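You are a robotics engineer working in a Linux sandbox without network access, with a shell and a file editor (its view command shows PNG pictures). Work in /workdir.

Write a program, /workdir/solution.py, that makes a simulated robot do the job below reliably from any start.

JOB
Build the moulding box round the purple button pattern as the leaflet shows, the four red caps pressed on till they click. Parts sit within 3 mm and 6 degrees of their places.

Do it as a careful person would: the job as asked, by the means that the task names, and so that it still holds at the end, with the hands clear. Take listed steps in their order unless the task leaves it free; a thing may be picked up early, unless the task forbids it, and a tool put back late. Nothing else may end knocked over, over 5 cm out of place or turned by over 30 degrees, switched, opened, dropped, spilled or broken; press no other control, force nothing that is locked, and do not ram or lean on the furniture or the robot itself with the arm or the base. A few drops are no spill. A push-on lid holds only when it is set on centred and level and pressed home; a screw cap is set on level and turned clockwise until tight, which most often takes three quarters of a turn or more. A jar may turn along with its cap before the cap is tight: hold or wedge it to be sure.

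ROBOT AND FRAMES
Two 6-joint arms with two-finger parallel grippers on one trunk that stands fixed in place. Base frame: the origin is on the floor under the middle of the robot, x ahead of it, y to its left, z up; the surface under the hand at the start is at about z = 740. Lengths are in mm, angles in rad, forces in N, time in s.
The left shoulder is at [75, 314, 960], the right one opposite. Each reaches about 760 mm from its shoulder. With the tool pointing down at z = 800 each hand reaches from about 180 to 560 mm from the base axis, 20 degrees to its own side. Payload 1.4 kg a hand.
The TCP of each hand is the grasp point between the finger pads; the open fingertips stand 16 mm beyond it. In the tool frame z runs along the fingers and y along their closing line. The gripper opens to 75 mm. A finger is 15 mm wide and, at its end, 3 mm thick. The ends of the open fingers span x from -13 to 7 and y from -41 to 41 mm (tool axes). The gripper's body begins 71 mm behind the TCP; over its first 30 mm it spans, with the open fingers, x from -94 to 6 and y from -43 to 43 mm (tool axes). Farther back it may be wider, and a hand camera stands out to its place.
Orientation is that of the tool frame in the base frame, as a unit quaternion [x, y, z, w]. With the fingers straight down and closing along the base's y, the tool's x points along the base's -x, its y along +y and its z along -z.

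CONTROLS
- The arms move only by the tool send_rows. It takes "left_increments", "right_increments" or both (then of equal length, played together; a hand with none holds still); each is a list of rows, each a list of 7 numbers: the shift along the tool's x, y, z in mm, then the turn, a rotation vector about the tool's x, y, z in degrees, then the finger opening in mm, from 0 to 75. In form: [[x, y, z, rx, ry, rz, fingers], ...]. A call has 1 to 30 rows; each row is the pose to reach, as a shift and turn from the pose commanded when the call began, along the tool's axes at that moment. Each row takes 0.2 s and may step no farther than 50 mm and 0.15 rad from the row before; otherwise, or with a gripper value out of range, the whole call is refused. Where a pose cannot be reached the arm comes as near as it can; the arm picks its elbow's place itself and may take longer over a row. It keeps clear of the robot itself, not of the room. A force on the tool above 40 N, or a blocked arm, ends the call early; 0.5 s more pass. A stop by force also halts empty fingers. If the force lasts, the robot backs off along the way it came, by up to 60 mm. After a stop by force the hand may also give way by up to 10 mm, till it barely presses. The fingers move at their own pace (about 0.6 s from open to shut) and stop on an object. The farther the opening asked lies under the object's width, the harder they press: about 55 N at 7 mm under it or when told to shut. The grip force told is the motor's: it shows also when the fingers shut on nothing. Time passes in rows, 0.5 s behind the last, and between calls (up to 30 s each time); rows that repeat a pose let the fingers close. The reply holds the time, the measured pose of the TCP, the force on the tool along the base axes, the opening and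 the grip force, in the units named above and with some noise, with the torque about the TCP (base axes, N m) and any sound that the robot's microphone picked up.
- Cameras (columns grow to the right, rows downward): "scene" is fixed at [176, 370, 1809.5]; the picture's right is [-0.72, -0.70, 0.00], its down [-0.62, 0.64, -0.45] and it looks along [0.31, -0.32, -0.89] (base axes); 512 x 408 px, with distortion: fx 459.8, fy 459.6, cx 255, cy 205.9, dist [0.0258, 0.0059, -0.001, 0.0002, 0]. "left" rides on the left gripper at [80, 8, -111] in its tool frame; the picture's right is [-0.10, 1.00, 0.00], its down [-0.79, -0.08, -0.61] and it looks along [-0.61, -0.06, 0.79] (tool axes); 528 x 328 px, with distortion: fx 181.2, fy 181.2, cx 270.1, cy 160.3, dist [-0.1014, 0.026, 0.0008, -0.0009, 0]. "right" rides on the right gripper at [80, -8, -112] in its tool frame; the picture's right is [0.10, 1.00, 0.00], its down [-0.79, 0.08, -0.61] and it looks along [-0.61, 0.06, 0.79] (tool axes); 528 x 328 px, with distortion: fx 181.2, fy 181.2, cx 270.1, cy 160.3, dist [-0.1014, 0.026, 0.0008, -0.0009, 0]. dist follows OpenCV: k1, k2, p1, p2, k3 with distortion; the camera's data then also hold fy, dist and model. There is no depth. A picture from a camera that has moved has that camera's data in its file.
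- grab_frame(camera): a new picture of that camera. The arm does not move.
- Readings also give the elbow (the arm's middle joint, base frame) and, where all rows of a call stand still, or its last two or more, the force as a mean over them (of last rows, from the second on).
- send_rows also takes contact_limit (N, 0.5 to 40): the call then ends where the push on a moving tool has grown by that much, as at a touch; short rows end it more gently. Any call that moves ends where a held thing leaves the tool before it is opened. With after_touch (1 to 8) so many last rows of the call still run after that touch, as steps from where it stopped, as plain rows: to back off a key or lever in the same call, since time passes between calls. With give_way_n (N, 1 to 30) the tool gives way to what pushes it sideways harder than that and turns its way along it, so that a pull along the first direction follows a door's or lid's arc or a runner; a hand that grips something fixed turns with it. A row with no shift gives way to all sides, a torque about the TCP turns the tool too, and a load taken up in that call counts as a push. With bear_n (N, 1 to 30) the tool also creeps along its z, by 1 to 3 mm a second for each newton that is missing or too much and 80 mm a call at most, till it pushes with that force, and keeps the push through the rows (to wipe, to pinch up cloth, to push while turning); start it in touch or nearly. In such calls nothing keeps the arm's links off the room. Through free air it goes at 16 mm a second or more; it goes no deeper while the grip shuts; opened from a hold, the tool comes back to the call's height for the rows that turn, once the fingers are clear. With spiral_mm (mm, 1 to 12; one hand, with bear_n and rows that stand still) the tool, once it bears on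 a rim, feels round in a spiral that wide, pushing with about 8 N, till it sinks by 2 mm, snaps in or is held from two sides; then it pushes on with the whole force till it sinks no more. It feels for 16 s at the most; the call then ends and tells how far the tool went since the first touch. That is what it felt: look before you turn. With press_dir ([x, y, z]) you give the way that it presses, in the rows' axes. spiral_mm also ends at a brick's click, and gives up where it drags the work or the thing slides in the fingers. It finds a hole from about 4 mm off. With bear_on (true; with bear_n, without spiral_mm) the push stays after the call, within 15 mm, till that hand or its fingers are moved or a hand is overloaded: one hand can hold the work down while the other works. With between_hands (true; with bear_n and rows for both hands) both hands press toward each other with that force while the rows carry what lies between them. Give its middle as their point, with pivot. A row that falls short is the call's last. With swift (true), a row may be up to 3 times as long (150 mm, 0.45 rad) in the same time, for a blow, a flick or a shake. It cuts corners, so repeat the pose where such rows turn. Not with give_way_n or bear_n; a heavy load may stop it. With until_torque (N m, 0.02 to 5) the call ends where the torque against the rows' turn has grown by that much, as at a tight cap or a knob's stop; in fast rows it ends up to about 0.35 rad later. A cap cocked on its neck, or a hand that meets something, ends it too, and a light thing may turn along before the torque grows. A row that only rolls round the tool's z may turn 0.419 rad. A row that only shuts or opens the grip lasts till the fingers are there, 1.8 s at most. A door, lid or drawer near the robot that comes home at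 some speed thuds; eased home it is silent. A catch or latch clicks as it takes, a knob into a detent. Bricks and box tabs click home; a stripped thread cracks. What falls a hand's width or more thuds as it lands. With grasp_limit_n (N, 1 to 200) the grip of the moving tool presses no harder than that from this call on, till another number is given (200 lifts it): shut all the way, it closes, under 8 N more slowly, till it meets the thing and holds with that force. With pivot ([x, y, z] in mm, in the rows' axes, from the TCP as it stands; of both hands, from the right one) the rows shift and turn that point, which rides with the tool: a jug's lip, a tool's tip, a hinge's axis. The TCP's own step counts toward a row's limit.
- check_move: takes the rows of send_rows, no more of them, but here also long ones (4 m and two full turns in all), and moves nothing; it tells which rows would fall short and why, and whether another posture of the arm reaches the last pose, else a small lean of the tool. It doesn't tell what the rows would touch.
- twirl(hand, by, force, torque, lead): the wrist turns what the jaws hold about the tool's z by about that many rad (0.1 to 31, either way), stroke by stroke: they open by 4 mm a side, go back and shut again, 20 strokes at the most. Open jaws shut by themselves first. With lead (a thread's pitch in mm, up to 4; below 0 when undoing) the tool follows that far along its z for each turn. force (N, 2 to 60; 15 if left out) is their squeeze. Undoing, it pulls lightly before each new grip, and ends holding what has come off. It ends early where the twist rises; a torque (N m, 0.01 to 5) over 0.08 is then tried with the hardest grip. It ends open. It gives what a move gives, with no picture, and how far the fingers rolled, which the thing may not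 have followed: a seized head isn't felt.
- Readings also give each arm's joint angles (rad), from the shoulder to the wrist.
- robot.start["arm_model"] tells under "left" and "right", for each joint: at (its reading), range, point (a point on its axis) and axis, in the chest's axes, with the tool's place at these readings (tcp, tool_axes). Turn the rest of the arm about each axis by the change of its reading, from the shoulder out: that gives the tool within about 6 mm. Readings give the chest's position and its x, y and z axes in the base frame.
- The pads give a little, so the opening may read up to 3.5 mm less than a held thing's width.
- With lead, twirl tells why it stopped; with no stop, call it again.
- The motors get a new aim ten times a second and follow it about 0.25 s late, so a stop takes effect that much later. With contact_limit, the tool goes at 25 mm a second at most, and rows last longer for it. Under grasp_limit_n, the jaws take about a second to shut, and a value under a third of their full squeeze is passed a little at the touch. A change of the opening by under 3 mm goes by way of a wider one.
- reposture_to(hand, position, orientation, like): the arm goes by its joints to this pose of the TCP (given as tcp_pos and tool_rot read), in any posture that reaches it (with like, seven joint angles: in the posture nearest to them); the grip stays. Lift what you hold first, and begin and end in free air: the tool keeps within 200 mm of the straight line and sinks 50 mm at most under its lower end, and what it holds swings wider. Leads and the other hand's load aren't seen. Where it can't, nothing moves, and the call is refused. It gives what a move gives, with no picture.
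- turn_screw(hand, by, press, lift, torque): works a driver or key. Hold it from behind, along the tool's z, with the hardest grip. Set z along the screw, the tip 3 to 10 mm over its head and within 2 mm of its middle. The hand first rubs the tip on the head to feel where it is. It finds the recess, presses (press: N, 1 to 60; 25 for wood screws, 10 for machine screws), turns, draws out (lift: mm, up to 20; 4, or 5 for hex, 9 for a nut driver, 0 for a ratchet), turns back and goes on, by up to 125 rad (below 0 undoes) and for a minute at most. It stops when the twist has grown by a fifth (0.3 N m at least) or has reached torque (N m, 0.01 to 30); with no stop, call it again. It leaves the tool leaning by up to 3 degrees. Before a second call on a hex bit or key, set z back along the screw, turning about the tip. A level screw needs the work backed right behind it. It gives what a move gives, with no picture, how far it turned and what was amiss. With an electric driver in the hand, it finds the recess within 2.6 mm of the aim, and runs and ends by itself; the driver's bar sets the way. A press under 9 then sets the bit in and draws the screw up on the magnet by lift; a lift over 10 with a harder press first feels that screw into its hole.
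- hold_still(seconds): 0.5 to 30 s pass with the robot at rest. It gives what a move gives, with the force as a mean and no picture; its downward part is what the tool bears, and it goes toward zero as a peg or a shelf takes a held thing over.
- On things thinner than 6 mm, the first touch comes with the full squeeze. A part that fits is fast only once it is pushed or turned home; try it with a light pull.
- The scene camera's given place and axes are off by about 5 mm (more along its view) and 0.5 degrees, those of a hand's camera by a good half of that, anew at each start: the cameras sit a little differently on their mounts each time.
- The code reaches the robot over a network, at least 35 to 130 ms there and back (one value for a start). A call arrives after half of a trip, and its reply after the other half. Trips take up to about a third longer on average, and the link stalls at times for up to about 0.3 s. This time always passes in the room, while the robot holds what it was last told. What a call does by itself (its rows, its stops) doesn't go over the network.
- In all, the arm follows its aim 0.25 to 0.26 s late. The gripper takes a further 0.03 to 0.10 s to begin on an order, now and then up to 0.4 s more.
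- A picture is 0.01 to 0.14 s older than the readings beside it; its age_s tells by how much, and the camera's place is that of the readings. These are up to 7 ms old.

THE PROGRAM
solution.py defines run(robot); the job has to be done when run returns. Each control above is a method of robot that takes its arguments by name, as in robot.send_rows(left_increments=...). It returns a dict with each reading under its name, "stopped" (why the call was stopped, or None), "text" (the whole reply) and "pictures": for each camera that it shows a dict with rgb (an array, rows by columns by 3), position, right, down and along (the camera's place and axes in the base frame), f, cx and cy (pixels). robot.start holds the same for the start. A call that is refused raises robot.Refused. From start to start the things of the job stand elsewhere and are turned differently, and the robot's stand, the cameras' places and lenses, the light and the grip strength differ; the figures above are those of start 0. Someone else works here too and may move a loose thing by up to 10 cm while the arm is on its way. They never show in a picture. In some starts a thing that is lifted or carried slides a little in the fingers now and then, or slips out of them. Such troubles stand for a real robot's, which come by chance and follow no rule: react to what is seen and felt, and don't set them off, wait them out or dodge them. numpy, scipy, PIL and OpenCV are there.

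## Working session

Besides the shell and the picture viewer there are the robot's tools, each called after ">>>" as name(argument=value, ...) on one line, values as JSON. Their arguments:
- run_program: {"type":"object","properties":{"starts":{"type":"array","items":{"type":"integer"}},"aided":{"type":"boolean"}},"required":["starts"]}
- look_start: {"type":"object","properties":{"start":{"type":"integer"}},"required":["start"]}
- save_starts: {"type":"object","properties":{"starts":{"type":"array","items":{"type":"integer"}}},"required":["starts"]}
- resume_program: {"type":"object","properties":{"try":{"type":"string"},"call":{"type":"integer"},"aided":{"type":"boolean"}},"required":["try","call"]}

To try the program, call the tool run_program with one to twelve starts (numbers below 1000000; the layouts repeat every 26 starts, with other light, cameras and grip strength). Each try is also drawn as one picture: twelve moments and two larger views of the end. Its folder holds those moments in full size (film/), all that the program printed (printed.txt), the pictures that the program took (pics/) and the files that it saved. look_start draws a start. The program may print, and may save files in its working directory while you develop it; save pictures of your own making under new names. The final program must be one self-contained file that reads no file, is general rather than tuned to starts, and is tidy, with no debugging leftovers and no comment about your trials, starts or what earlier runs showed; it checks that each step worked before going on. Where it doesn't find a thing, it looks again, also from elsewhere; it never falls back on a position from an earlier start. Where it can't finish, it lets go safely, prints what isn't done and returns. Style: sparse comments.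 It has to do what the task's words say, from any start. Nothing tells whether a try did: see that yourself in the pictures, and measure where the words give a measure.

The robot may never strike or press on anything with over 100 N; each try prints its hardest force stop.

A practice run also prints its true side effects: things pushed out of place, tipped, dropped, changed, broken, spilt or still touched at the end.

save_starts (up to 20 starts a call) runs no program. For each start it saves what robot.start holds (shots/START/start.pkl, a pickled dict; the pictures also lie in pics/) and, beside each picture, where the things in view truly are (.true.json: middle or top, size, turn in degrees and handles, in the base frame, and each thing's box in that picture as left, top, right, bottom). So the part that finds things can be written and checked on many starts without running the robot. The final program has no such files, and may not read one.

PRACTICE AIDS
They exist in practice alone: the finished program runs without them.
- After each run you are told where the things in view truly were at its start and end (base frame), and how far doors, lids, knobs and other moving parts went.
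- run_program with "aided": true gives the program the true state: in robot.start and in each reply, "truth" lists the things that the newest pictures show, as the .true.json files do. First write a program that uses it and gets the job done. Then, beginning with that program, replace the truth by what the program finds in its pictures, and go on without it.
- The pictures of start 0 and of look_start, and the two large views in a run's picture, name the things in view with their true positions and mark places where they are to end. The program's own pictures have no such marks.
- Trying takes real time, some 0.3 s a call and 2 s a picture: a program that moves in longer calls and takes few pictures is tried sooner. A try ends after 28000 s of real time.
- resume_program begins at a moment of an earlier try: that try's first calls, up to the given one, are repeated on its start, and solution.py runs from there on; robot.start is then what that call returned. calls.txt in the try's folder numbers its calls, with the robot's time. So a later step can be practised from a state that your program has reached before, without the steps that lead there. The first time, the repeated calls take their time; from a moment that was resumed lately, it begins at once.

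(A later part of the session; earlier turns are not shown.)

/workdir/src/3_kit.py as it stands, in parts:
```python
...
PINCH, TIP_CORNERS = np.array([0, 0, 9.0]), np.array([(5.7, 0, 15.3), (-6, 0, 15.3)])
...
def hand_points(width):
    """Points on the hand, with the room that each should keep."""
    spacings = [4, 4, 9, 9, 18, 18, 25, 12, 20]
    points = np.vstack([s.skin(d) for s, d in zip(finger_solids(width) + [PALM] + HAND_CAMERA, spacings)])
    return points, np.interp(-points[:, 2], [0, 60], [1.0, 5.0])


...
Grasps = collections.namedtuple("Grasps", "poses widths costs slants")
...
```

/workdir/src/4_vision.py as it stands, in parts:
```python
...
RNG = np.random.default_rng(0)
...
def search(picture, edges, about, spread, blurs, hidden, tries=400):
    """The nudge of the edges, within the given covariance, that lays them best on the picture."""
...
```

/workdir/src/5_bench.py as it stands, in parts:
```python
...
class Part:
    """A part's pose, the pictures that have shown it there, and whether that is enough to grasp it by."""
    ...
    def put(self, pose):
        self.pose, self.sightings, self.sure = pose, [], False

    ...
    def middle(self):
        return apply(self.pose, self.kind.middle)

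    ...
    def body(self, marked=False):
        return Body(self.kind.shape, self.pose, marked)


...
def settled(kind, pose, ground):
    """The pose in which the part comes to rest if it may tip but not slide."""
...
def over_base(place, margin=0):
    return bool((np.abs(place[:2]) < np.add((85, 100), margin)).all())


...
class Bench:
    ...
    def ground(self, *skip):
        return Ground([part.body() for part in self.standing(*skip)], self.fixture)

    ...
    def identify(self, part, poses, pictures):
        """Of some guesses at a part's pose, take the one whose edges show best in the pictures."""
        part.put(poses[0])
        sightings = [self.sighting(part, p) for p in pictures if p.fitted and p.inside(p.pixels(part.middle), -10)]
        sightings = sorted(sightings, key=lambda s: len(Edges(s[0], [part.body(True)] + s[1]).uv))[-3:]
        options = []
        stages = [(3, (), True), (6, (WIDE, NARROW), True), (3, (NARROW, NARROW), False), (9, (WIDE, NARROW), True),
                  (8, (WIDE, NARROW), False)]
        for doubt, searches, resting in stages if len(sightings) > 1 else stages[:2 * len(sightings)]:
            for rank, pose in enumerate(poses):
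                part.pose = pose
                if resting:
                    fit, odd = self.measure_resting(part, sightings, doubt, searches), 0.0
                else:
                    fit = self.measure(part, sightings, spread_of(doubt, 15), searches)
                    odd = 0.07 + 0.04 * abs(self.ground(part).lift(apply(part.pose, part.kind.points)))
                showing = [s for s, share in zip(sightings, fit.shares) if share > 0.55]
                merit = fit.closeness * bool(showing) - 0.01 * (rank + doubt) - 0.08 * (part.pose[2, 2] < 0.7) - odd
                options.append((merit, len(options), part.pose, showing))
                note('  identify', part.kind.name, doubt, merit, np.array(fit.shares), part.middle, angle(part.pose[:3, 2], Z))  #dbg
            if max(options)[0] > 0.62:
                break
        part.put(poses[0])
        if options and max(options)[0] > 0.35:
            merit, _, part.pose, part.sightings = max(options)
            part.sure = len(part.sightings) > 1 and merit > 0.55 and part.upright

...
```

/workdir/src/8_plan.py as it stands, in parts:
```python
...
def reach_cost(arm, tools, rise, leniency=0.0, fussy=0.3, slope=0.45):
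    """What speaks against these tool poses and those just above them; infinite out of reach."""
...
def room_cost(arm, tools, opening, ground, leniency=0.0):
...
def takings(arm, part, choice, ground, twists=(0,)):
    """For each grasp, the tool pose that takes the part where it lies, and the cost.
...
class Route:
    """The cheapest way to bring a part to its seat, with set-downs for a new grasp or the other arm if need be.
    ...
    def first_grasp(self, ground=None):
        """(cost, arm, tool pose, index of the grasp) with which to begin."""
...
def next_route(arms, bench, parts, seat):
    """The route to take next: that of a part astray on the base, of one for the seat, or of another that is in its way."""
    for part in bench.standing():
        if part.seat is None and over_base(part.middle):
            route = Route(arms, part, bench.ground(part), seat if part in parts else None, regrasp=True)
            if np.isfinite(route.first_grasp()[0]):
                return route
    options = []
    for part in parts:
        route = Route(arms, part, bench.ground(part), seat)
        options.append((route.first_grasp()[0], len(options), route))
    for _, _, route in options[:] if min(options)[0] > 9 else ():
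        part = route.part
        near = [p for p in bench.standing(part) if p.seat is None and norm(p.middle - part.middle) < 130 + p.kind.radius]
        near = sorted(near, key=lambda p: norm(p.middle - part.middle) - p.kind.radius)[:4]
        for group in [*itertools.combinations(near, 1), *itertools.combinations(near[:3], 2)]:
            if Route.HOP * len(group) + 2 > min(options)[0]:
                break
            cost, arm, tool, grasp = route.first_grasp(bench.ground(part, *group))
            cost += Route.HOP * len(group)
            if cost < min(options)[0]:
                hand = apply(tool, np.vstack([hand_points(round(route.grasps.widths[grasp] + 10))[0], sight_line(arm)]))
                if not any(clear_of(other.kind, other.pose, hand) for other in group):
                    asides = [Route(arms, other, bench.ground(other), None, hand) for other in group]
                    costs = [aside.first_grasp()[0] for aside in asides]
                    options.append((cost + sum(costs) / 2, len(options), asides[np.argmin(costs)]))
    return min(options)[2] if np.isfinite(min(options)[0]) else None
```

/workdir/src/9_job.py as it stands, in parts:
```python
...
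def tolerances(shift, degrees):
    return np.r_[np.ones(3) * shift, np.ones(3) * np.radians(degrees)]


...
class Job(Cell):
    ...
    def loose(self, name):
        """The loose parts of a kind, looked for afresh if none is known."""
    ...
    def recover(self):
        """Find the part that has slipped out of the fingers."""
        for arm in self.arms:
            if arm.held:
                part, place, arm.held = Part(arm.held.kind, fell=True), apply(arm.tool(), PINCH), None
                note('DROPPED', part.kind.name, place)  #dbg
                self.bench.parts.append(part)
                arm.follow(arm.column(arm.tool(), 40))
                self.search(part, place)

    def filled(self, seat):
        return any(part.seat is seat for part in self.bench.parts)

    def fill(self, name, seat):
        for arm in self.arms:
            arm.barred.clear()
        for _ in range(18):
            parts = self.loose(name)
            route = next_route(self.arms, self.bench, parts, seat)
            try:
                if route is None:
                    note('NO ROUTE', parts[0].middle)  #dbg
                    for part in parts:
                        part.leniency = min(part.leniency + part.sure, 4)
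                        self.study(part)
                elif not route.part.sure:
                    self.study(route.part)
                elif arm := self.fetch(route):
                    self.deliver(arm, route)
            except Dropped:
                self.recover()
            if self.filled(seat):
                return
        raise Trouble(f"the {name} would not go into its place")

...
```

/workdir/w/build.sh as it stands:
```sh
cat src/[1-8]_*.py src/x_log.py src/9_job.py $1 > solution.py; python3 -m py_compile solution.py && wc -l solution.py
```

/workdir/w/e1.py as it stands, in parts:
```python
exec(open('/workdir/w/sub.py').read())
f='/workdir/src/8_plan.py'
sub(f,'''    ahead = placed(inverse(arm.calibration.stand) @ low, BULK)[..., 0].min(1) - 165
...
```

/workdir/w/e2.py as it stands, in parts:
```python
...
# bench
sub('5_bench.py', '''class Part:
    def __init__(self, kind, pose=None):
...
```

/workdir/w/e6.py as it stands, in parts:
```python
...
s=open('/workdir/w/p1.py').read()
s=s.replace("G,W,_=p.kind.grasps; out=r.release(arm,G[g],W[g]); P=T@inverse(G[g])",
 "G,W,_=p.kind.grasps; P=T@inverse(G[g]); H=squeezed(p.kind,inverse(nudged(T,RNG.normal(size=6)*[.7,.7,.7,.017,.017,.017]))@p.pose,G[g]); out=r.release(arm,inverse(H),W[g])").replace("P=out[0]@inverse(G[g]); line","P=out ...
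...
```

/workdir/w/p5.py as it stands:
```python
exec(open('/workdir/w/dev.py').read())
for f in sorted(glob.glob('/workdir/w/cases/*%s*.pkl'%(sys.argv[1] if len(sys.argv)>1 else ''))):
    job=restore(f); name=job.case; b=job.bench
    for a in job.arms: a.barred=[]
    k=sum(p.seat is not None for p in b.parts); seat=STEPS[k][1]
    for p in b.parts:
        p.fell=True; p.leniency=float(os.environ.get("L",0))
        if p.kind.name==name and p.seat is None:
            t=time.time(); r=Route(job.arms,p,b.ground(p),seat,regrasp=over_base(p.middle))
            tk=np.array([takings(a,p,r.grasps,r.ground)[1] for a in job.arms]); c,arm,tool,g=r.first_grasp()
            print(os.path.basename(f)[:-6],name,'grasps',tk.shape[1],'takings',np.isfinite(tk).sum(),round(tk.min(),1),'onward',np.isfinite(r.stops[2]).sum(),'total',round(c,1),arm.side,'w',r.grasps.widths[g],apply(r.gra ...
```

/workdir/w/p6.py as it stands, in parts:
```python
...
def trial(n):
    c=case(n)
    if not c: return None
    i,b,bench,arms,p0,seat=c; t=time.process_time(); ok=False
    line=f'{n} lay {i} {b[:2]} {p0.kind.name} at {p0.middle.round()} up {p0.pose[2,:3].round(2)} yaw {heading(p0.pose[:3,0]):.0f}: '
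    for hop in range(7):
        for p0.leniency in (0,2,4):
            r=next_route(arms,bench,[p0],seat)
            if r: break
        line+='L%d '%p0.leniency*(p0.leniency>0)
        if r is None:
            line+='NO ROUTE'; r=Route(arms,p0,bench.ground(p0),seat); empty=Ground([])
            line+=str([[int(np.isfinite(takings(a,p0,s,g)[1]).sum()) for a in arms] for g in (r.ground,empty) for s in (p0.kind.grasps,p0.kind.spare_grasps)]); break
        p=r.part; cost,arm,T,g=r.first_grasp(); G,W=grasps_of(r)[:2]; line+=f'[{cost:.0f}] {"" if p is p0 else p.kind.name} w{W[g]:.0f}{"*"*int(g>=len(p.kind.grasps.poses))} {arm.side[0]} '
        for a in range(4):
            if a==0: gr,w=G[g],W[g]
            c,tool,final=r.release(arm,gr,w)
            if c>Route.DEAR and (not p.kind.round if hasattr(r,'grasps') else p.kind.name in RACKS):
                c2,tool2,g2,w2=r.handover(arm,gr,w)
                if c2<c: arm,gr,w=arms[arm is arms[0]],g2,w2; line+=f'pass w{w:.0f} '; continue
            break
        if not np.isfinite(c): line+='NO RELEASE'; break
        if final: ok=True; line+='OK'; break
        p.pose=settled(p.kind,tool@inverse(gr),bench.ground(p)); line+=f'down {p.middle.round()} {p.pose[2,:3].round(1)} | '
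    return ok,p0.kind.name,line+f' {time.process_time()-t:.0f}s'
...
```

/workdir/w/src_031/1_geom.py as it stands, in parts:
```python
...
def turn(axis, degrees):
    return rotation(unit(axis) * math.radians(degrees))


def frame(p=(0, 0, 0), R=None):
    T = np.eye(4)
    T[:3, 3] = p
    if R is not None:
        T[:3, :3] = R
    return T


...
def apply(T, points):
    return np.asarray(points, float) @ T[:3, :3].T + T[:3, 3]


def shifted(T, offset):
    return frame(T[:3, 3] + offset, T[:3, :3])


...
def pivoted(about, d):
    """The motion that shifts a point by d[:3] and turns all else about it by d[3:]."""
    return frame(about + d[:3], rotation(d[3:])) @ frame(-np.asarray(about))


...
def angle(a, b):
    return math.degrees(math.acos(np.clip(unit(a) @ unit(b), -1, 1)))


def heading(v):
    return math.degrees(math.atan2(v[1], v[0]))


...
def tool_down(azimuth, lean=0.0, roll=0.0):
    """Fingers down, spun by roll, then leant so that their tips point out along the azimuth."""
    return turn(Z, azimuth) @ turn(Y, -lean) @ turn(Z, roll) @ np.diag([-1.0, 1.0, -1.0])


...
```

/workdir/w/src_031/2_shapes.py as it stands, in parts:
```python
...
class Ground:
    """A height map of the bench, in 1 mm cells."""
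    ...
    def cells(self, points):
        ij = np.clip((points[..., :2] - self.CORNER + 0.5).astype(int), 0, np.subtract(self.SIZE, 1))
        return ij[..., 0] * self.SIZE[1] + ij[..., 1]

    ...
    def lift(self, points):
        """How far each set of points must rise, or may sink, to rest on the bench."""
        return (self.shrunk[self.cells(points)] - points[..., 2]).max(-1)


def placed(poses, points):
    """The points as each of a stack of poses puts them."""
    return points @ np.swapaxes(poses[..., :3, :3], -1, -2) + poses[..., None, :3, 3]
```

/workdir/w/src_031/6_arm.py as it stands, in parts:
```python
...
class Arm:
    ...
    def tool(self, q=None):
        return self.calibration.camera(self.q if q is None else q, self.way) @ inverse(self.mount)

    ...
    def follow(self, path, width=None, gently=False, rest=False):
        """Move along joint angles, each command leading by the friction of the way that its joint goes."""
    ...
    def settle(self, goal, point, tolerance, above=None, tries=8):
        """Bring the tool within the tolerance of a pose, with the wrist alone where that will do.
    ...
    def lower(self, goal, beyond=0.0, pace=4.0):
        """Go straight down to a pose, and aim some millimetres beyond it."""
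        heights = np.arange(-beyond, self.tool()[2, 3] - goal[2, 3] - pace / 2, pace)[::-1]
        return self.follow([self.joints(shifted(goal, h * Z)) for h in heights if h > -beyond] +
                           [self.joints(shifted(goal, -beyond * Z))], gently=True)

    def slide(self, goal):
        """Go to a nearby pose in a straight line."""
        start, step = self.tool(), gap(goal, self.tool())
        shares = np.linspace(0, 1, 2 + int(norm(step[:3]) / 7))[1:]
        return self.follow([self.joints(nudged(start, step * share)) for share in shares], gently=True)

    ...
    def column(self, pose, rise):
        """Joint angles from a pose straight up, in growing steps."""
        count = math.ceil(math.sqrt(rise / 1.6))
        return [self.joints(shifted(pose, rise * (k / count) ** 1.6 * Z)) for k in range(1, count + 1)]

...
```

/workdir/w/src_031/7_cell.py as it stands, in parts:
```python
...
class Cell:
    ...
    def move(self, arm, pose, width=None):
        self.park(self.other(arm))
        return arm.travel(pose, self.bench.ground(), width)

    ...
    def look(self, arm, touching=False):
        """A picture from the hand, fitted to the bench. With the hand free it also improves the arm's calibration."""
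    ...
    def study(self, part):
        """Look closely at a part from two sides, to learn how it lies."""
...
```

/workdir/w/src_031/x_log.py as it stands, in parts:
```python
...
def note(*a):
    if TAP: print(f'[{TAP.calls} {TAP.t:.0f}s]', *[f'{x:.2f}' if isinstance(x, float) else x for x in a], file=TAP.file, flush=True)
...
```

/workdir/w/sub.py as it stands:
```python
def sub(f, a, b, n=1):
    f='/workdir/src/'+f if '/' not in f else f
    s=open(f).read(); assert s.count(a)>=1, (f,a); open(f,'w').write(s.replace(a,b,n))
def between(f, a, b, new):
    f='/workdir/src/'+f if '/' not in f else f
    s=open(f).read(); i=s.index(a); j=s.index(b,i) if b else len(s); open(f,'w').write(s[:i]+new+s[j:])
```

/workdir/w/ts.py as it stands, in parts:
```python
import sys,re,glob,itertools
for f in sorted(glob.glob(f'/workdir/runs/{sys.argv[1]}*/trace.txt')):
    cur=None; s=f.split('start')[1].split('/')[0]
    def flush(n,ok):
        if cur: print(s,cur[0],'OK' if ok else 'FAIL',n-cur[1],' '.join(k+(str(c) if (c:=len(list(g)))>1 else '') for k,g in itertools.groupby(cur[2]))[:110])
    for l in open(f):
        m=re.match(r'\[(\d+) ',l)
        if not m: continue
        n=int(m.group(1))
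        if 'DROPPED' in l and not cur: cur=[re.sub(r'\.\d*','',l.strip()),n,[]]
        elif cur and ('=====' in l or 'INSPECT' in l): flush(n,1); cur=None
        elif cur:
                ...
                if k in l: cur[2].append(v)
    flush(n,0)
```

```bash
cd /workdir; python3 - <<'E'
exec(open('w/sub.py').read())
sub('/workdir/w/ts.py',"('=====' in l or 'INSPECT' in l)","('=====' in l or 'INSPECT' in l or 'TOSS' in l)")
sub('/workdir/w/ts.py',"    flush(n,0)","    flush(n,'Stopped' not in open(f.replace('trace','printed')).read() and 'budget' not in open(f).read())")
E
python3 w/ts.py 032; grep -h relief runs/032_start{0,4,11,12,20}/trace.txt | cut -c1-100 | awk '{printf "%s/%s ", $4, $5}'
```

```text
0 [53 97s] DROPPED pattern [-66 108  136] OK 31 f F2 D
0 [87 170s] DROPPED pattern [ -4 -12 152] OK 93 f F2 d F D p
0 [199 352s] DROPPED notched wall [ 49  36 151] OK 91 f F2 d p F D p
0 [307 520s] DROPPED notched wall [ 73 239 161] OK 110 f F2 H D p
0 [518 835s] DROPPED bridge [ -86 -226  139] OK 22 f F D
0 [545 888s] DROPPED bridge [130 125 343] OK 78 f F H D p
11 [56 101s] DROPPED pattern [ 73 161 305] OK 111 f F3 d F D
11 [170 319s] DROPPED pattern [-117 -197  137] OK 52 f F D p
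11 [256 443s] DROPPED notched wall [ 52  -3 149] OK 187 f2 F D p U F2 d p F D p
12 [57 102s] DROPPED pattern [ 58 -83 226] OK 145 f F2 g f F g f F g f F3 d F g f d F d F D
12 [207 411s] DROPPED pattern [175 -48  386 ] OK 204 f N F2 N F2 N F2 H d F d F D p
12 [432 839s] DROPPED notched wall [ 52  37  154] OK 37 f F D p
15 [60 115s] DROPPED pattern [-46  55 140] OK 129 f F3 d F d F g f F2 d F D
15 [195 380s] DROPPED pattern [142  29  242] FAIL 168 f F12
20 [56 100s] DROPPED pattern [-60 213 295] OK 114 f F d F d F d F D
20 [173 340s] DROPPED pattern [-128 -266    97 ] OK 46 f F D p
20 [238 440s] DROPPED notched wall [ 27 284 141] OK 40 f F D p
20 [480 802s] DROPPED notched wall [-96  -6 187] OK 83 f F H D p
20 [660 1045s] DROPPED bridge [ 118 -310   43] OK 22 f F D
20 [685 1087s] DROPPED bridge [ 26 -42 149] OK 77 f2 F3 d F D
20 [765 1223s] DROPPED bridge [ -98 -280  109] OK 48 f F D p
3 [53 99s] DROPPED pattern [201  87 326] OK 56 f F d F D
3 [114 223s] DROPPED pattern [234  -0 369] FAIL 196 f N32
4 [62 114s] DROPPED pattern [-153    2  131] OK 37 f F2 D
4 [102 206s] DROPPED pattern [ -5 -12 134] OK 107 f F2 d F D p
4 [228 400s] DROPPED notched wall [ 24 285 107] OK 75 f F2 D p
8 [66 128s] DROPPED pattern [ -8  -4 130] OK 47 f F2 d F D
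8 [118 207s] DROPPED pattern [  79 -201  465] FAIL 189 f N28
-0.89/7 1.63/14 2.26/21 -0.85/7 1.99/14 3.01/21 -1.34/7 2.97/14 4.11/21 5.10/28 6.22/35 7.06/42 8.86/49 -1.01/7 1.68/14 2.16/21 -1.08/7 1.77/14 1.85/21 -0.86/7 1.27/14 1.75/21 1.98/28 2.71/35 3.32/42 3.37/49 4.12/56 -0.35/7 0.86/14 1.66/21 -0.14/7 0.65/14 1.04/21 1.64/28 2.25/35 2.61/42 3.08/49 3.29/56 3.96/63 4.75/70 0.98/7 1.74/14 2.16/21 1.56/7 2.85/14 0.23/7 -0.30/14 -0.21/21 -0.48/28 -0.42/35 -0.35/42 0.22/49 0.82/7 1.58/14 2.47/21 3.41/28 4.57/35 5.68/42 0.21/7 0.50/14 0.49/21 0.38/28 0.22/35 0.35/42 0.50/49 0.49/56 0.46/63 0.64/70 -0.74/7 2.07/14 3.55/21 4.90/28 5.94/35 7.15/42 8.48/49 9.73/56 -0.90/7 1.55/14 2.39/21 -1.49/7 2.79/14 4.19/21 5.31/28 6.16/35 6.79/42 7.27/49 0.77/7 1.38/14 2.52/21 
```

```bash
cd /workdir; cat w/r.sh; for s in 4 11 12; do echo == $s; grep -n "TOSS\|DROPPED\|found\|NO ROUTE\|FETCH\|shut\|DELIVER" runs/032_start$s/trace.txt | tail -32 | cut -d: -f2- | cut -c1-130 | uniq -f2 | head -24; done
```

```text
awk -F'[][ ]' -v a=${2:-0} -v b=${3:-99999} '$2>=a && $2<=b' runs/$1/trace.txt | grep -vE "${4:-xxxx}" | cut -c1-${5:-130}
== 4
[149 303s] DELIVER False [ -80. -175.    0.] tilt 0.00 lean 42.88 depth 0
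[162 320s] FETCH pattern left 0.70 [ -79.17 -173.69    7.85] lean 47.79 opening 72.00 rise 22.68
[172 333s] shut 0.79 53.00 54.00
[175 335s] DELIVER True [ 0.    0.   17.18] tilt 4.00 lean 49.04 depth 4.66
[209 373s] FETCH notched wall left 1.55 [ 30.43 244.97  23.17] lean 47.30 opening 64.50 rise 20
[222 394s] shut 1.03 45.40 46.50
[225 396s] DELIVER True [52.  0. 36.] tilt 0.00 lean 46.76 depth 32.00
[225 396s] TOSS notched wall 3 22
[228 400s] DROPPED notched wall [ 24.41 285.11 107.69]
[232 407s] found notched wall [ 24.17 243.95  34.81] 0.00
[238 424s] FETCH notched wall left 1.55 [ 24.23 245.51  35.44] lean 48.19 opening 64.50 rise 20
[250 442s] shut inf 64.70 46.50
[253 446s] FETCH notched wall left 1.55 [ 89.56 244.77  22.28] lean 43.45 opening 64.50 rise 20
[267 464s] shut 0.86 45.80 46.50
[270 467s] DELIVER True [52. -0. 36.] tilt 0.00 lean 41.14 depth 32.00
[309 515s] NO ROUTE [ 50.4  244.75  11.94]
[315 530s] NO ROUTE [ 50.58 244.99  11.76]
[321 548s] NO ROUTE [ 50.57 245.04  11.8 ]
[327 564s] NO ROUTE [ 50.56 245.    11.78]
[333 582s] NO ROUTE [ 50.56 245.02  11.77]
[339 598s] NO ROUTE [ 50.5  245.08  11.85]
[345 614s] NO ROUTE [ 50.56 245.02  11.78]
[351 631s] NO ROUTE [ 50.62 245.03  11.77]
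[357 647s] NO ROUTE [ 50.54 245.03  11.82]
== 11
[256 443s] DROPPED notched wall [ 52.89  -3.72 149.42]
[272 480s] found notched wall [107.8   40.44   7.63] 101.53
[272 480s] found cap [ -75.09 -351.66    7.01] 0.00
[278 501s] FETCH notched wall left 0.20 [ 90.62 264.97  23.15] lean 30.16 opening 24.00 rise 34.03
[290 523s] shut 0.66 5.20 6.00
[293 525s] DELIVER True [52.  0. 20.] tilt 0.00 lean 28.99 depth 48.00
[332 575s] FETCH notched wall left 0.20 [50.73  1.05 46.27] lean 36.09 opening 24.00 rise 35.21
[338 587s] shut inf 24.20 6.00
[347 603s] FETCH notched wall left 0.00 [50.7   1.58 46.1 ] lean 24.02 opening 24.00 rise 40.86
[362 625s] shut 1.11 4.90 6.00
[365 627s] DELIVER False [ 30. 245.   0.] tilt 0.00 lean 24.64 depth 11.80
[397 661s] FETCH notched wall left 1.20 [ 29.1  242.73  22.99] lean 21.42 opening 64.50 rise 20
[419 690s] shut 2.11 45.90 46.50
[422 692s] DELIVER True [52.  0. 36.] tilt 0.00 lean 27.25 depth 32.00
[449 724s] NO ROUTE [117.3   40.46  13.07]
[455 736s] NO ROUTE [117.73  40.15  12.9 ]
[461 748s] FETCH notched wall left 5.00 [117.94  40.07  12.86] lean 47.63 opening 53.50 rise 20
[481 776s] shut 0.66 0.00 46.50
[484 779s] NO ROUTE [118.25  40.07  13.13]
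[490 790s] NO ROUTE [119.12  42.12  10.72]
[496 802s] NO ROUTE [119.13  41.54   9.84]
[502 814s] NO ROUTE [118.99  41.28   9.51]
[508 825s] NO ROUTE [118.82  40.83   8.86]
[514 835s] NO ROUTE [118.98  40.65   8.8 ]
== 12
[358 729s] shut 0.81 53.10 54.00
[361 731s] DELIVER False [ -35. -220.    0.] tilt 0.00 lean 12.56 depth 0
[373 751s] FETCH pattern left 0.30 [ -38.48 -219.09    7.85] lean 41.97 opening 72.00 rise 22.60
[386 778s] shut 0.94 52.80 54.00
[389 781s] DELIVER True [ 0.   -0.   17.18] tilt 4.00 lean 42.12 depth 4.66
[411 808s] FETCH notched wall left 1.55 [ 29.83 244.98  23.03] lean 35.53 opening 64.50 rise 20
[426 830s] shut 1.06 45.60 46.50
[429 832s] DELIVER True [52.  0. 36.] tilt 0.00 lean 36.07 depth 32.00
[429 832s] TOSS notched wall 18 19
[432 839s] DROPPED notched wall [ 52.53  37.7  154.33]
[436 844s] found notched wall [96.54 11.55 16.48] 116.05
[436 844s] FETCH notched wall left 1.55 [ 88.7  244.67  22.35] lean 38.21 opening 64.50 rise 20
[446 864s] shut 0.92 45.60 46.50
[449 866s] DELIVER True [52.  0. 36.] tilt 0.00 lean 35.92 depth 32.00
[469 890s] NO ROUTE [104.93  12.59  16.87]
[475 897s] NO ROUTE [108.98   5.41  13.14]
[481 905s] NO ROUTE [107.55  12.23  16.06]
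[487 915s] NO ROUTE [109.99   2.    13.55]
[493 922s] NO ROUTE [109.71   4.06  13.19]
[499 932s] NO ROUTE [111.07   2.65  11.52]
[505 941s] NO ROUTE [112.04   3.14  12.07]
[511 951s] NO ROUTE [113.05   4.6   12.27]
[517 961s] NO ROUTE [112.28   2.25  12.08]
[523 970s] NO ROUTE [111.86   1.21  11.89]
```

```bash
cd /workdir; sh w/r.sh 032_start12 57 205 "look|kick|settle|TEXT|ALIGN|gauge" 150 | head -90
```

```text
[57 102s] DROPPED pattern [ 58.02 -83.69 226.69]
[61 108s] found pattern [  75.38 -174.63   29.98] 167.34
[61 108s]   identify pattern 3 -0.11 [0.51] [  76.57 -173.04   29.91] 160.18
[61 108s]   identify pattern 3 -0.04 [0.13] [ 102.14 -185.4    14.9 ] 10.16
[61 108s]   identify pattern 6 0.32 [0.56] [  76.3  -171.72   29.89] 159.92
[61 108s]   identify pattern 6 -0.07 [0.29] [ 102.14 -185.4    14.9 ] 10.16
[61 108s] STUDY pattern [  75.38 -174.63   29.98]
[72 140s]   identify pattern 3 -0.11 [0.53 0.26] [  75.38 -174.63   29.98] 167.34
[72 140s]   identify pattern 6 -0.14 [0.54 0.35] [  75.38 -174.63   29.98] 167.34
[72 140s]   identify pattern 3 -0.30 [0.69 0.73] [  83.37 -181.38   25.3 ] 149.77
[72 140s]   identify pattern 9 -0.17 [0.54 0.4 ] [  75.38 -174.63   29.98] 167.34
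[72 140s]   identify pattern 8 -0.35 [0.7  0.66] [  83.7  -181.38   25.3 ] 150.01
[72 140s] FETCH pattern right 0.80 [  75.38 -174.63   29.98] lean 46.67 opening 75 rise 48.86
[75 155s] locate pattern 0 0.55 [ 0.41  8.76 -0.06 -3.52  5.23 14.52] [  75.38 -166.81   30.16] 161.07
[75 155s] locate pattern 0 0.89 [ 0.39 10.37  0.1  -8.5   3.92 -5.1 ] [  75.14 -165.23   30.38] 159.68
[75 155s] relief 0.23 7 [ 0.18  0.03  0.07 -0.1   0.12 -0.07 -0.01]
[75 155s] FETCH pattern right 0.80 [  75.14 -165.23   30.38] lean 54.77 opening 72.00 rise 43.80
[78 164s] gone short wall [-29.93 245.03  23.74]
[78 164s] locate pattern 1 0.52 [ 0.63  0.84 -0.49  0.21  0.11  0.72] [  75.77 -164.39   29.89] 20.28
[78 164s] locate pattern 0 0.67 [ 5.08 -1.22 -0.32  0.22 -1.57 -7.51] [  80.21 -166.77   30.13] 18.88
[78 164s] locate pattern 0 0.52 [ 4.    2.29 -0.75  0.18 -1.86 -4.62] [  79.02 -163.14   29.71] 18.69
[78 164s] locate pattern 0 0.53 [ 2.55  4.08 -0.72  0.69 -1.95 -2.09] [  77.49 -161.32   29.75] 18.33
[78 164s]   colour 0.72 0.14
[83 170s] locate pattern 1 0.52 [ 1.11  3.43 -1.01  2.2   0.85  3.02] [  76.28 -161.96   29.4 ] 19.78
[83 170s] locate pattern 0 0.54 [-1.33  1.1  -0.17  2.14  1.29 -4.14] [  74.08 -164.58   30.21] 20.35
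[83 170s] locate pattern 0 0.61 [ 0.82  1.67  0.94  3.93  0.51 -6.57] [  76.17 -164.35   31.39] 18.95
[83 170s] locate pattern 0 0.50 [0. 0. 0. 0. 0. 0.] [  75.14 -165.23   30.38] 20.32
[83 170s]   colour 0.06 0.37
[83 170s] shut inf 71.90 54.00
[87 174s] STUDY pattern [  75.14 -165.23   30.38]
[93 189s]   identify pattern 3 0.29 [0.89 0.12] [  75.14 -165.23   30.38] 20.32
[93 189s]   identify pattern 6 -0.06 [0.5  0.49] [  75.14 -165.23   30.38] 20.32
[93 189s]   identify pattern 3 -0.30 [0.35 0.42] [  75.14 -165.23   30.38] 20.32
[93 189s]   identify pattern 9 0.31 [0.66 0.51] [  85.49 -179.11   30.23] 19.96
[93 189s]   identify pattern 8 -0.11 [0.72 0.71] [  84.88 -181.42   25.77] 27.24
[94 189s] found short wall [-33.93 248.22  33.28] 14.03
[94 189s] FETCH pattern right 0.80 [  75.14 -165.23   30.38] lean 49.20 opening 75 rise 40.21
[97 199s] gone short wall [-33.93 248.22  33.28]
[97 199s] locate pattern 0 0.97 [ 2.48 -6.54  0.2  -1.89  0.18 -7.65] [  77.86 -171.84   30.52] 21.53
[97 199s] relief -0.30 14 [ 0.02  0.05 -0.42 -0.03 -0.1  -0.03 -0.01]
[98 199s] found short wall [-32.96 251.52  33.51] 11.73
[98 199s] FETCH pattern right 0.80 [  77.86 -171.84   30.52] lean 35.24 opening 75 rise 49.27
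[101 209s] gone short wall [-32.96 251.52  33.51]
[101 209s] locate pattern 1 0.20 [-0.74 -0.87  0.03 -0.56  0.51 -0.37] [  77.05 -172.77   30.59] 157.75
[101 209s] locate pattern 0 0.69 [-3.25 -3.89 -0.71 -2.93  6.7  -1.6 ] [  73.72 -176.02   30.24] 151.21
[101 209s] locate pattern 0 0.68 [-2.32 -4.45 -1.03 -3.93  6.   -3.59] [  74.68 -176.61   29.91] 151.32
[101 209s] locate pattern 0 0.66 [-3.09 -4.05 -0.75 -3.21  6.53 -2.12] [  73.88 -176.19   30.2 ] 151.23
[101 209s] relief -0.21 21 [-0.1   0.04  0.    0.01  0.06  0.04  0.04]
[102 209s] found short wall [-29.52 245.77  23.71] 0.00
[102 209s] FETCH pattern right 0.80 [  73.72 -176.02   30.24] lean 53.52 opening 75 rise 56.05
[105 222s] locate pattern 1 0.34 [ 3.15 -1.38 -1.22 -2.87 -2.11 -5.22] [  76.96 -177.45   29.  ] 151.65
[105 222s] locate pattern 0 0.78 [ 4.31 -0.15 -0.08 -1.07 -8.1  -3.47] [  78.93 -176.12   29.78] 157.51
[105 222s] locate pattern 0 0.90 [ 6.76 -1.89 -0.31 -2.88 -9.21 -9.07] [  81.36 -177.81   29.55] 157.59
[105 222s] relief -0.48 28 [ 0.33  0.05  0.19 -0.15 -0.18 -0.19 -0.33]
[105 222s] FETCH pattern right 4.10 [  81.36 -177.81   29.55] lean 38.26 opening 71.90 rise 49.61
[108 234s] locate pattern 1 0.61 [ 0.2   0.24 -3.22 -3.06  3.26  0.51] [  81.17 -177.98   26.59] 153.15
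[108 234s] locate pattern 0 0.76 [ 2.33 -6.41 -1.63 -6.72  1.55 -7.82] [  83.23 -184.69   28.23] 152.38
[108 234s] locate pattern 0 0.73 [ 2.41 -6.76 -1.55 -6.89  1.39 -8.23] [  83.31 -185.04   28.3 ] 152.40
[108 234s] locate pattern 0 0.73 [ 2.44 -6.72 -1.57 -6.93  1.37 -8.25] [  83.34 -185.01   28.28] 152.40
[108 234s] relief -0.42 35 [-0.06 -0.13 -0.01  0.11  0.05  0.06  0.04]
[108 234s] FETCH pattern right 0.80 [  83.23 -184.69   28.23] lean 56.39 opening 72.00 rise 56.22
[111 247s] locate pattern 1 0.78 [ 1.58  3.87 -2.41  0.83 -0.02  0.64] [  84.83 -180.75   25.79] 152.88
[111 247s] relief -0.35 42 [ 0.28  0.02 -0.04 -0.01  0.01 -0.01 -0.17]
[114 251s] locate pattern 2 0.99 [ 0.02 -0.57  0.04 -0.21  0.05 -0.7 ] [  84.82 -181.31   25.84] 152.72
[114 251s] relief 0.22 49 [-0.2   0.1  -0.18  0.56 -0.34  0.3   0.33]
[117 254s] shut 1.02 53.10 54.00
[120 257s] DELIVER False [ -31.   -226.93   39.96] tilt 90.00 lean 5.87 depth 0
[132 275s] locate pattern 0 1.00 [-0.8  -0.74 -0.03 -0.21 -0.    0.17] [ -37.05 -220.79   39.91] 90.18
[132 275s] FETCH pattern right 0.00 [ -37.05 -220.79   39.91] lean 54.18 opening 72.00 rise 70.64
[135 288s] gone cap [  97.58 -154.28    7.  ]
[135 288s] found cap [ 117.26 -138.84    7.01] 0.00
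[135 288s]   identify cap 3 0.87 [1.] [ 118.05 -139.12    7.02] 0.09
[135 288s]   identify cap 3 0.62 [0.88] [ 116.77 -138.88    6.89] 179.90
[135 288s] locate pattern 1 1.00 [ 0.23  0.14  0.06 -0.01  0.   -0.05] [ -36.81 -220.65   39.96] 90.19
[137 292s] locate pattern 2 1.00 [-0.07 -0.02  0.05 -0.02  0.03  0.  ] [ -36.88 -220.67   40.01] 90.19
[140 295s] shut 0.66 53.10 54.00
[143 298s] DELIVER False [ -35. -220.    0.] tilt 0.00 lean 36.14 depth 0
[158 317s] locate pattern 0 0.70 [ 0.44 -0.02 -0.15 -0.04  0.02 -0.33] [ -37.22 -220.99    7.86] 0.04
[158 317s] locate pattern 0 0.70 [ 0.43 -0.02 -0.15 -0.04  0.02 -0.32] [ -37.22 -220.99    7.86] 0.04
[158 317s] locate pattern 0 0.70 [ 0.44 -0.02 -0.15 -0.04  0.02 -0.32] [ -37.22 -220.99    7.86] 0.04
[158 317s] locate pattern 0 0.70 [ 0.44 -0.02 -0.15 -0.04  0.02 -0.31] [ -37.22 -220.99    7.86] 0.05
[158 317s] relief 0.82 7 [ 0.22  0.09  0.02  0.22  0.07  0.36 -0.16]
[158 317s] FETCH pattern right 0.00 [ -37.22 -220.99    7.86] lean 11.96 opening 72.00 rise 23.46
[161 327s] locate pattern 1 0.73 [-0.32 -0.47 -0.24  0.15  0.18  0.03] [ -37.52 -221.48    7.62] 0.23
[161 327s] relief 1.58 14 [0.05 0.09 0.09 0.1  0.21 0.21 0.02]
[164 330s] locate pattern 2 0.79 [-0.02 -0.31 -0.24  0.18  0.19 -0.21] [ -37.51 -221.81    7.39] 0.49
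[164 330s] relief 2.47 21 [0.1  0.09 0.13 0.16 0.28 0.1  0.02]
[167 333s] shut 0.96 52.90 54.00
[170 335s] DELIVER False [ -35. -220.    0.] tilt 0.00 lean 12.29 depth 0
[184 360s] locate pattern 0 0.71 [ 0.39  0.27 -0.11  0.01 -0.05 -0.33] [ -36.25 -220.52    7.9 ] 0.05
```

```bash
cd /workdir; sed -n 1,125p src/1_geom.py | grep -v '^$' | head -100; grep -c gone runs/029_*/trace.txt runs/023_*/trace.txt | cut -d: -f2 | tr '\n' ' '
```

```text
import collections
import functools
import itertools
import math
import cv2
import numpy as np
from scipy.spatial import ConvexHull
from scipy.spatial.transform import Rotation
X, Y, Z = np.eye(3)
SIDES = ("left", "right")
# ---------------------------------------------------------------- frames
def norm(v):
    return float(np.linalg.norm(v))
def unit(v):
    v = np.asarray(v, float)
    return v / np.maximum(np.linalg.norm(v, axis=-1, keepdims=True), 1e-12)
def rotation(vec):
    return cv2.Rodrigues(np.asarray(vec, float).reshape(3, 1))[0]
def rotvec(R):
    return Rotation.from_matrix(R).as_rotvec()
def turn(axis, degrees):
    return rotation(unit(axis) * math.radians(degrees))
def frame(p=(0, 0, 0), R=None):
    T = np.eye(4)
    T[:3, 3] = p
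    if R is not None:
        T[:3, :3] = R
    return T
def inverse(T):
    return frame(-T[:3, :3].T @ T[:3, 3], T[:3, :3].T)
def apply(T, points):
    return np.asarray(points, float) @ T[:3, :3].T + T[:3, 3]
def shifted(T, offset):
    return frame(T[:3, 3] + offset, T[:3, :3])
def nudged(T, d):
    """T shifted by d[:3] and turned by d[3:] about its own origin, in the parent's axes."""
    return frame(T[:3, 3] + d[:3], rotation(d[3:]) @ T[:3, :3])
def gap(T, start):
    """The nudge that takes start to T."""
    return np.r_[T[:3, 3] - start[:3, 3], rotvec(T[:3, :3] @ start[:3, :3].T)]
def pivoted(about, d):
    """The motion that shifts a point by d[:3] and turns all else about it by d[3:]."""
    return frame(about + d[:3], rotation(d[3:])) @ frame(-np.asarray(about))
def spread_of(shift, degrees):
    """Covariance of a nudge from its standard deviations."""
    return np.diag(np.r_[np.ones(3) * shift, np.ones(3) * np.radians(degrees)] ** 2)
def twice(R):
    return np.kron(np.eye(2), R)
def skew(v):
    return np.array([[0, -v[2], v[1]], [v[2], 0, -v[0]], [-v[1], v[0], 0.0]])
def angle(a, b):
    return math.degrees(math.acos(np.clip(unit(a) @ unit(b), -1, 1)))
def heading(v):
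    return math.degrees(math.atan2(v[1], v[0]))
def swing(a, b):
    """The shortest rotation that takes direction a to direction b."""
    axis = np.cross(a, b)
    if norm(axis) < 1e-9:
        axis = np.cross(a, X if abs(unit(a)[0]) < 0.9 else Y)
    return turn(axis, angle(a, b))
def tool_down(azimuth, lean=0.0, roll=0.0):
    """Fingers down, spun by roll, then leant so that their tips point out along the azimuth."""
    return turn(Z, azimuth) @ turn(Y, -lean) @ turn(Z, roll) @ np.diag([-1.0, 1.0, -1.0])
# ---------------------------------------------------------------- kinematics
class Kinematics:
    """Closed-form model of one arm: yaw, three pitches, wrist yaw and roll."""
    JOINTS = [0, 1, 3, 4, 5, 6]
    STRAIGHT = np.array([0, math.pi / 2, 0, 0, math.pi / 2, 0])
    def __init__(self, model, chest):
        T, points, axes = np.eye(4), [], []
        for j, q in zip(self.JOINTS, self.STRAIGHT):
            point, axis = np.add(model["point"][j], chest), unit(model["axis"][j])
            points.append(apply(T, point))
            axes.append(T[:3, :3] @ axis)
            R = rotation(axis * (q - model["at"][j]))
            T = T @ frame(point - R @ point, R)
        tcp = apply(T, np.add(model["tcp"], chest))
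        self.low, self.high = np.array(model["range"])[self.JOINTS].T
        self.base = np.array([points[0][0], points[0][1], points[1][2]])
0 0 1 1 0 1 0 1 1 1 0 0 0 0 0 0 0 1 0 
```

```bash
cd /workdir; python3 - <<'E'
exec(open('w/sub.py').read())
open('src/8_plan.py','a').write('''

def shoved(part, point, step, ground):
    """The poses that a part goes through as a fingertip pushes it step by step, until it runs into something."""
    kind, poses = part.kind, [settled(part.kind, part.pose, ground)]
    for at in point + np.arange(12)[:, None] * step:
        lever = np.cross(Z, at - apply(poses[-1], kind.middle))
        spin = lever @ step / (lever @ lever + 0.3 * kind.radius ** 2)
        moved = [pivoted(at, np.r_[step, turned * Z]) @ poses[-1] for turned in (spin, 0)]
        moved = [pose for pose in moved if ground.lift(apply(pose, kind.points)) < 3]
        if not moved or angle(moved[0][:3, 0], part.pose[:3, 0]) > 45:
            break
        poses.append(moved[0])
    return poses


def stroke(arm, part, point, step, count, ground):
    """(cost, tool poses) for the shut fingers to come up to a point of the part and go on by so many steps at most."""
    hand, around = hand_points(0)[0], Ground([part.body()], ground)
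    level = max(ground.height.ravel()[ground.cells(point - step * np.linspace(0, 2.5, 9)[:, None])].max() + 1.5, point[2] - 7)
    outward = heading(point - apply(arm.calibration.stand, arm.kin.base))
    choices = itertools.product((-30, 0, 30), range(0, 61, 10), range(-90, 91, 45))
    tools = np.array([frame(point, tool_down(outward + off, lean, roll)) for off, lean, roll in choices])
    tools = tools @ frame(-TIP_CORNERS.mean(0))
    tools[:, 2, 3] += level - placed(tools, hand)[..., 2].min(1)
    tools = np.array([frame(k * step) for k in range(-2, count + 1)])[:, None] @ tools
    cost = reach_cost(arm, tools, 25, 0.03)
    cost[np.isfinite(cost)] += room_cost(arm, tools[np.isfinite(cost)], 0, ground, 0.5)
    cost[0] += room_cost(arm, tools[0], 0, around, 0.5)
    cost = np.maximum.accumulate(cost)
    length = np.isfinite(cost).any(1).sum()
    if length < 4 or level > around.height.ravel()[around.cells(point + step / 3)] - 2.5:
        return np.inf, []
    return cost[length - 1].min(), tools[:length, cost[length - 1].argmin()]


def best_shove(arms, part, ground):
    """(arm, tool poses, the part's likely pose) for pushing a part to where it can be grasped; None if it can't be pushed."""
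    kind, points, options = part.kind, apply(part.pose, part.kind.points), []
    few = Grasps(*(column[::3] for column in kind.grasps))
    for degrees, share in itertools.product(range(0, 360, 45), [0.5] if kind.round else [0.12, 0.5, 0.88]):
        way, across, _ = turn(Z, heading(part.pose[:3, 0]) + degrees).T
        line = (points @ across).min() + share * np.ptp(points @ across)
        point = points[np.argmin(points @ way + 2 * np.abs(points @ across - line))]
        poses = shoved(part, point, 8 * way, ground)
        cost, k, tools = min((cost, k, tools) for k, arm in enumerate(arms)
                             for cost, tools in [stroke(arm, part, point, 8 * way, len(poses) - 1, ground)])
        if np.isfinite(cost):
            after = Part(kind, settled(kind, poses[len(tools) - 3], ground))
            cost += min(20, *(takings(arm, after, few, ground, twists)[1].min() for arm in arms for twists in ([0], [-35, 35])))
            options.append((cost + after.middle[0] / 15 - len(tools) / 3 + 4 * RNG.random(), len(options),
                            arms[k], tools, after.pose))
    return min(options)[2:] if options else None
''')
sub('9_job.py','''    def filled(self, seat):''','''    def dislodge(self, part):
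        """Look anew at a part that no grasp gets at; if that hasn't helped, push it with the shut fingers first."""
        shove = best_shove(self.arms, part, self.bench.ground(part)) if part.sure and part.leniency else None
        part.leniency = 1.5 if shove else min(part.leniency + 1.5 * part.sure, 4)
        if shove:
            arm, tools, pose = shove
            note('SHOVE', arm.side, part.middle, '->', apply(pose, part.kind.middle), tools[0][:3, 3], tools[-1][:3, 3], 'lean', angle(tools[0][:3, 2], -Z))  #dbg
            if self.move(arm, shifted(tools[0], 25 * Z), 0):
                self.look(arm)
                arm.settle(shifted(tools[0], 25 * Z), PINCH, tolerances((2, 2, 6), 4), tries=3)
                arm.lower(tools[0])
                self.look(arm, touching=True)
                arm.settle(tools[0], PINCH, tolerances((2.5, 2.5, 1), 4), tries=4)
                arm.slide(tools[-1])
                arm.slide(shifted(tools[-2], 8 * Z))
                arm.follow(arm.column(arm.tool(), 30))
                part.put(None)
                self.search(part, apply(pose, part.kind.middle))
        if part.pose is not None:
            self.study(part)

    def filled(self, seat):''')
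sub('9_job.py','''                    for part in parts:
                        part.leniency = min(part.leniency + part.sure, 4)
                        self.study(part)''','''                    self.dislodge(parts[attempt % len(parts)])''')
sub('9_job.py','''        for _ in range(18):
            parts = self.loose(name)
''','''        for attempt in range(24):
            parts = self.loose(name)
            parts = [part for part in parts if part.fell and over_base(part.middle, 50)] or parts
''')
sub('9_job.py','''                self.search(part, place)
''','''                self.search(part, place)
                if part.pose is not None:
                    self.study(part)
''')
sub('5_bench.py','''                    odd = 0.07 + 0.04 * abs(self.ground(part).lift(apply(part.pose, part.kind.points)))''','''                    lifts = [ground.lift(apply(part.pose, part.kind.points)) for ground in (self.fixture, self.ground(part))]
                    odd = 0.07 + 0.04 * max(lifts[0], -lifts[1], min(lifts[1], 2))''')
sub('/workdir/w/p6.py',"for p0.leniency in (0,2,4):","for p0.leniency in (0,1.5):")
sub('/workdir/w/p6.py',"        if r is None:\n","""        if r is None and (s:=best_shove(arms,p0,bench.ground(p0))):
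            p0.pose=s[2]; line+=f'SHOVE {p0.middle.round()} {heading(p0.pose[:3,0]):.0f} | '; continue
        if r is None:
""")
open('w/p5.py','a').write("""            for k in range(4):
                if np.isfinite(c): break
                t=time.time(); s=best_shove(job.arms,p,b.ground(p))
                if not s: print('   no shove'); break
                m=p.middle; p.pose=s[2]; c=Route(job.arms,p,b.ground(p),seat).first_grasp()[0]; print('   shove',m,'->',p.middle,round(heading(p.pose[:3,0])),s[0].side,'lean',round(angle(s[1][0][:3,2],-Z)),len(s[1]),round(c,1),round(time.time()-t),'s')
""")
E
export OMP_NUM_THREADS=1 OPENBLAS_NUM_THREADS=1; cat w/mk.py | head -20; python3 w/mk.py 032_start4:notched_wall 032_start11:notched_wall 032_start12:notched_wall 032_start15:pattern 032_start3:pattern; L=1.5 python3 w/p5.py
```

```text
exec(open('/workdir/w/dev.py').read())
import shutil
ims=[]
for a in sys.argv[1:]:
    name,kind=a.split(':'); kind=kind.replace('_',' '); R=Run(name); n=max(R.kept)
    st=max(glob.glob(f'/workdir/runs/{name}/state_*'),key=lambda f:int(f.split('_')[-1][:-4]))
    job=restore(st); job.bench.parts=[]
    for nm,T,s in R.kept[n]['parts']:
        p=Part(KINDS[nm],T); p.seat=T if s else None; p.sure=True; job.bench.parts.append(p)
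    job.case=kind; fx,job.bench.fixture=job.bench.fixture,None
    _P(open(f'/workdir/w/cases/{name}_0.pkl','wb')).dump(job)
    for p in job.bench.parts:
        if p.kind.name==kind and p.seat is None:
            print(name,kind,p.middle,'up',p.pose[2,:3],'x',p.pose[:3,0])
            ks=sorted(R.kept)[-8:]; k=min(ks,key=lambda k:norm(R.pic(k).pixels(p.middle)-[264,110])+norm(R.kept[k]['pose'][:3,3]-p.middle)/3)
            ims.append(R.view(k,3,60,p.middle) if p.kind.radius<40 else R.view(k,2,90,p.middle))
mont(ims,'/workdir/w/a.png',5)
032_start4 notched wall [ 50.59 245.06  11.8 ] up [ 0.    0.93 -0.36] x [0. 1. 0.]
032_start11 notched wall [118.93  40.48   8.66] up [0.02 0.97 0.22] x [0.01 1.   0.02]
032_start12 notched wall [119.09  -2.36   1.76] up [0.02 1.   0.02] x [-0.04  1.    0.02]
032_start15 pattern [116.17   0.64  43.36] up [ 0.32 -0.13  0.94] x [0.54 0.78 0.32]
032_start3 pattern [117.12 -47.54  20.68] up [ 0.   -0.53  0.85] x [-0.07  1.    0.  ]
030_start0 cap grasps 480 takings 0 inf onward 448 total inf left w 28.0 [0. 0. 3.] lean 90 1.4 s
   no shove
030_start0 cap grasps 486 takings 12 5.2 onward 448 total inf left w 28.0 [0. 0. 3.] lean 1 1.4 s
   shove [-26.76  34.71  36.56] -> [-26.7   50.71  34.58] 4 left lean 20 5 inf 2 s
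   no shove
030_start11 cap grasps 512 takings 102 1.1 onward 486 total inf left w 28.0 [0. 0. 3.] lean 0 1.5 s
   shove [ -90.5  -175.71    7.02] -> [-186.48 -174.87    6.91] -3 right lean 0 15 inf 5 s
   shove [-186.48 -174.87    6.91] -> [-257.43 -239.54   -1.6 ] -3 right lean 0 15 inf 4 s
   shove [-257.43 -239.54   -1.6 ] -> [-263.34 -244.93   -1.6 ] -3 right lean 0 4 inf 2 s
   no shove
030_start12 cone grasps 720 takings 0 inf onward 592 total inf left w 16.0 [0. 0. 8.] lean 90 2.0 s
   no shove
030_start20 bridge grasps 1144 takings 247 4.1 onward 1279 total 27.6 right w 16.4 [-44.99  -2.48  12.2 ] lean 59 6.1 s
030_start3 bridge grasps 1144 takings 507 0.7 onward 1105 total 19.2 right w 30.0 [ 0.  0. 14.] lean 49 1.6 s
030_start4 notched wall grasps 1576 takings 0 inf onward 1308 total inf left w 6.0 [-24.   0.  29.] lean 97 7.1 s
   no shove
030_start4 notched wall grasps 1576 takings 5 8.1 onward 1308 total 30.7 left w 46.5 [39.25  7.15 45.83] lean 28 0.9 s
030_start8 short wall grasps 1800 takings 0 inf onward 652 total inf left w 6.0 [-30.   0.  36.] lean 96 3.0 s
   shove [-54.91 233.7    8.5 ] -> [-55.06 257.69   2.88] 91 left lean 10 6 32.0 4 s
032_start11 notched wall grasps 1576 takings 0 inf onward 1498 total inf left w 6.0 [-24.   0.  29.] lean 85 1.5 s
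   shove [118.93  40.48   8.66] -> [117.07 -55.49  12.41] 89 left lean 30 15 26.4 4 s
032_start12 notched wall grasps 1576 takings 0 inf onward 1204 total inf left w 6.0 [-24.   0.  29.] lean 79 0.8 s
   no shove
032_start15 pattern grasps 1345 takings 407 1.4 onward 646 total 3.5 left w 54.0 [ 0.  0. 16.] lean 38 2.8 s
032_start3 pattern grasps 1200 takings 0 inf onward 347 total inf left w 54.0 [-24.   0.  14.] lean 158 0.7 s
   shove [117.12 -47.54  20.68] -> [116.05  48.05  20.35] 86 right lean 30 15 inf 3 s
   shove [116.05  48.05  20.35] -> [117.66  71.99  21.21] 86 right lean 40 6 19.1 3 s
032_start4 notched wall grasps 1576 takings 0 inf onward 1298 total inf left w 6.0 [-24.   0.  29.] lean 87 0.8 s
   shove [ 50.59 245.06  11.8 ] -> [ 48.7  341.     5.93] 90 left lean 20 15 22.0 4 s
```

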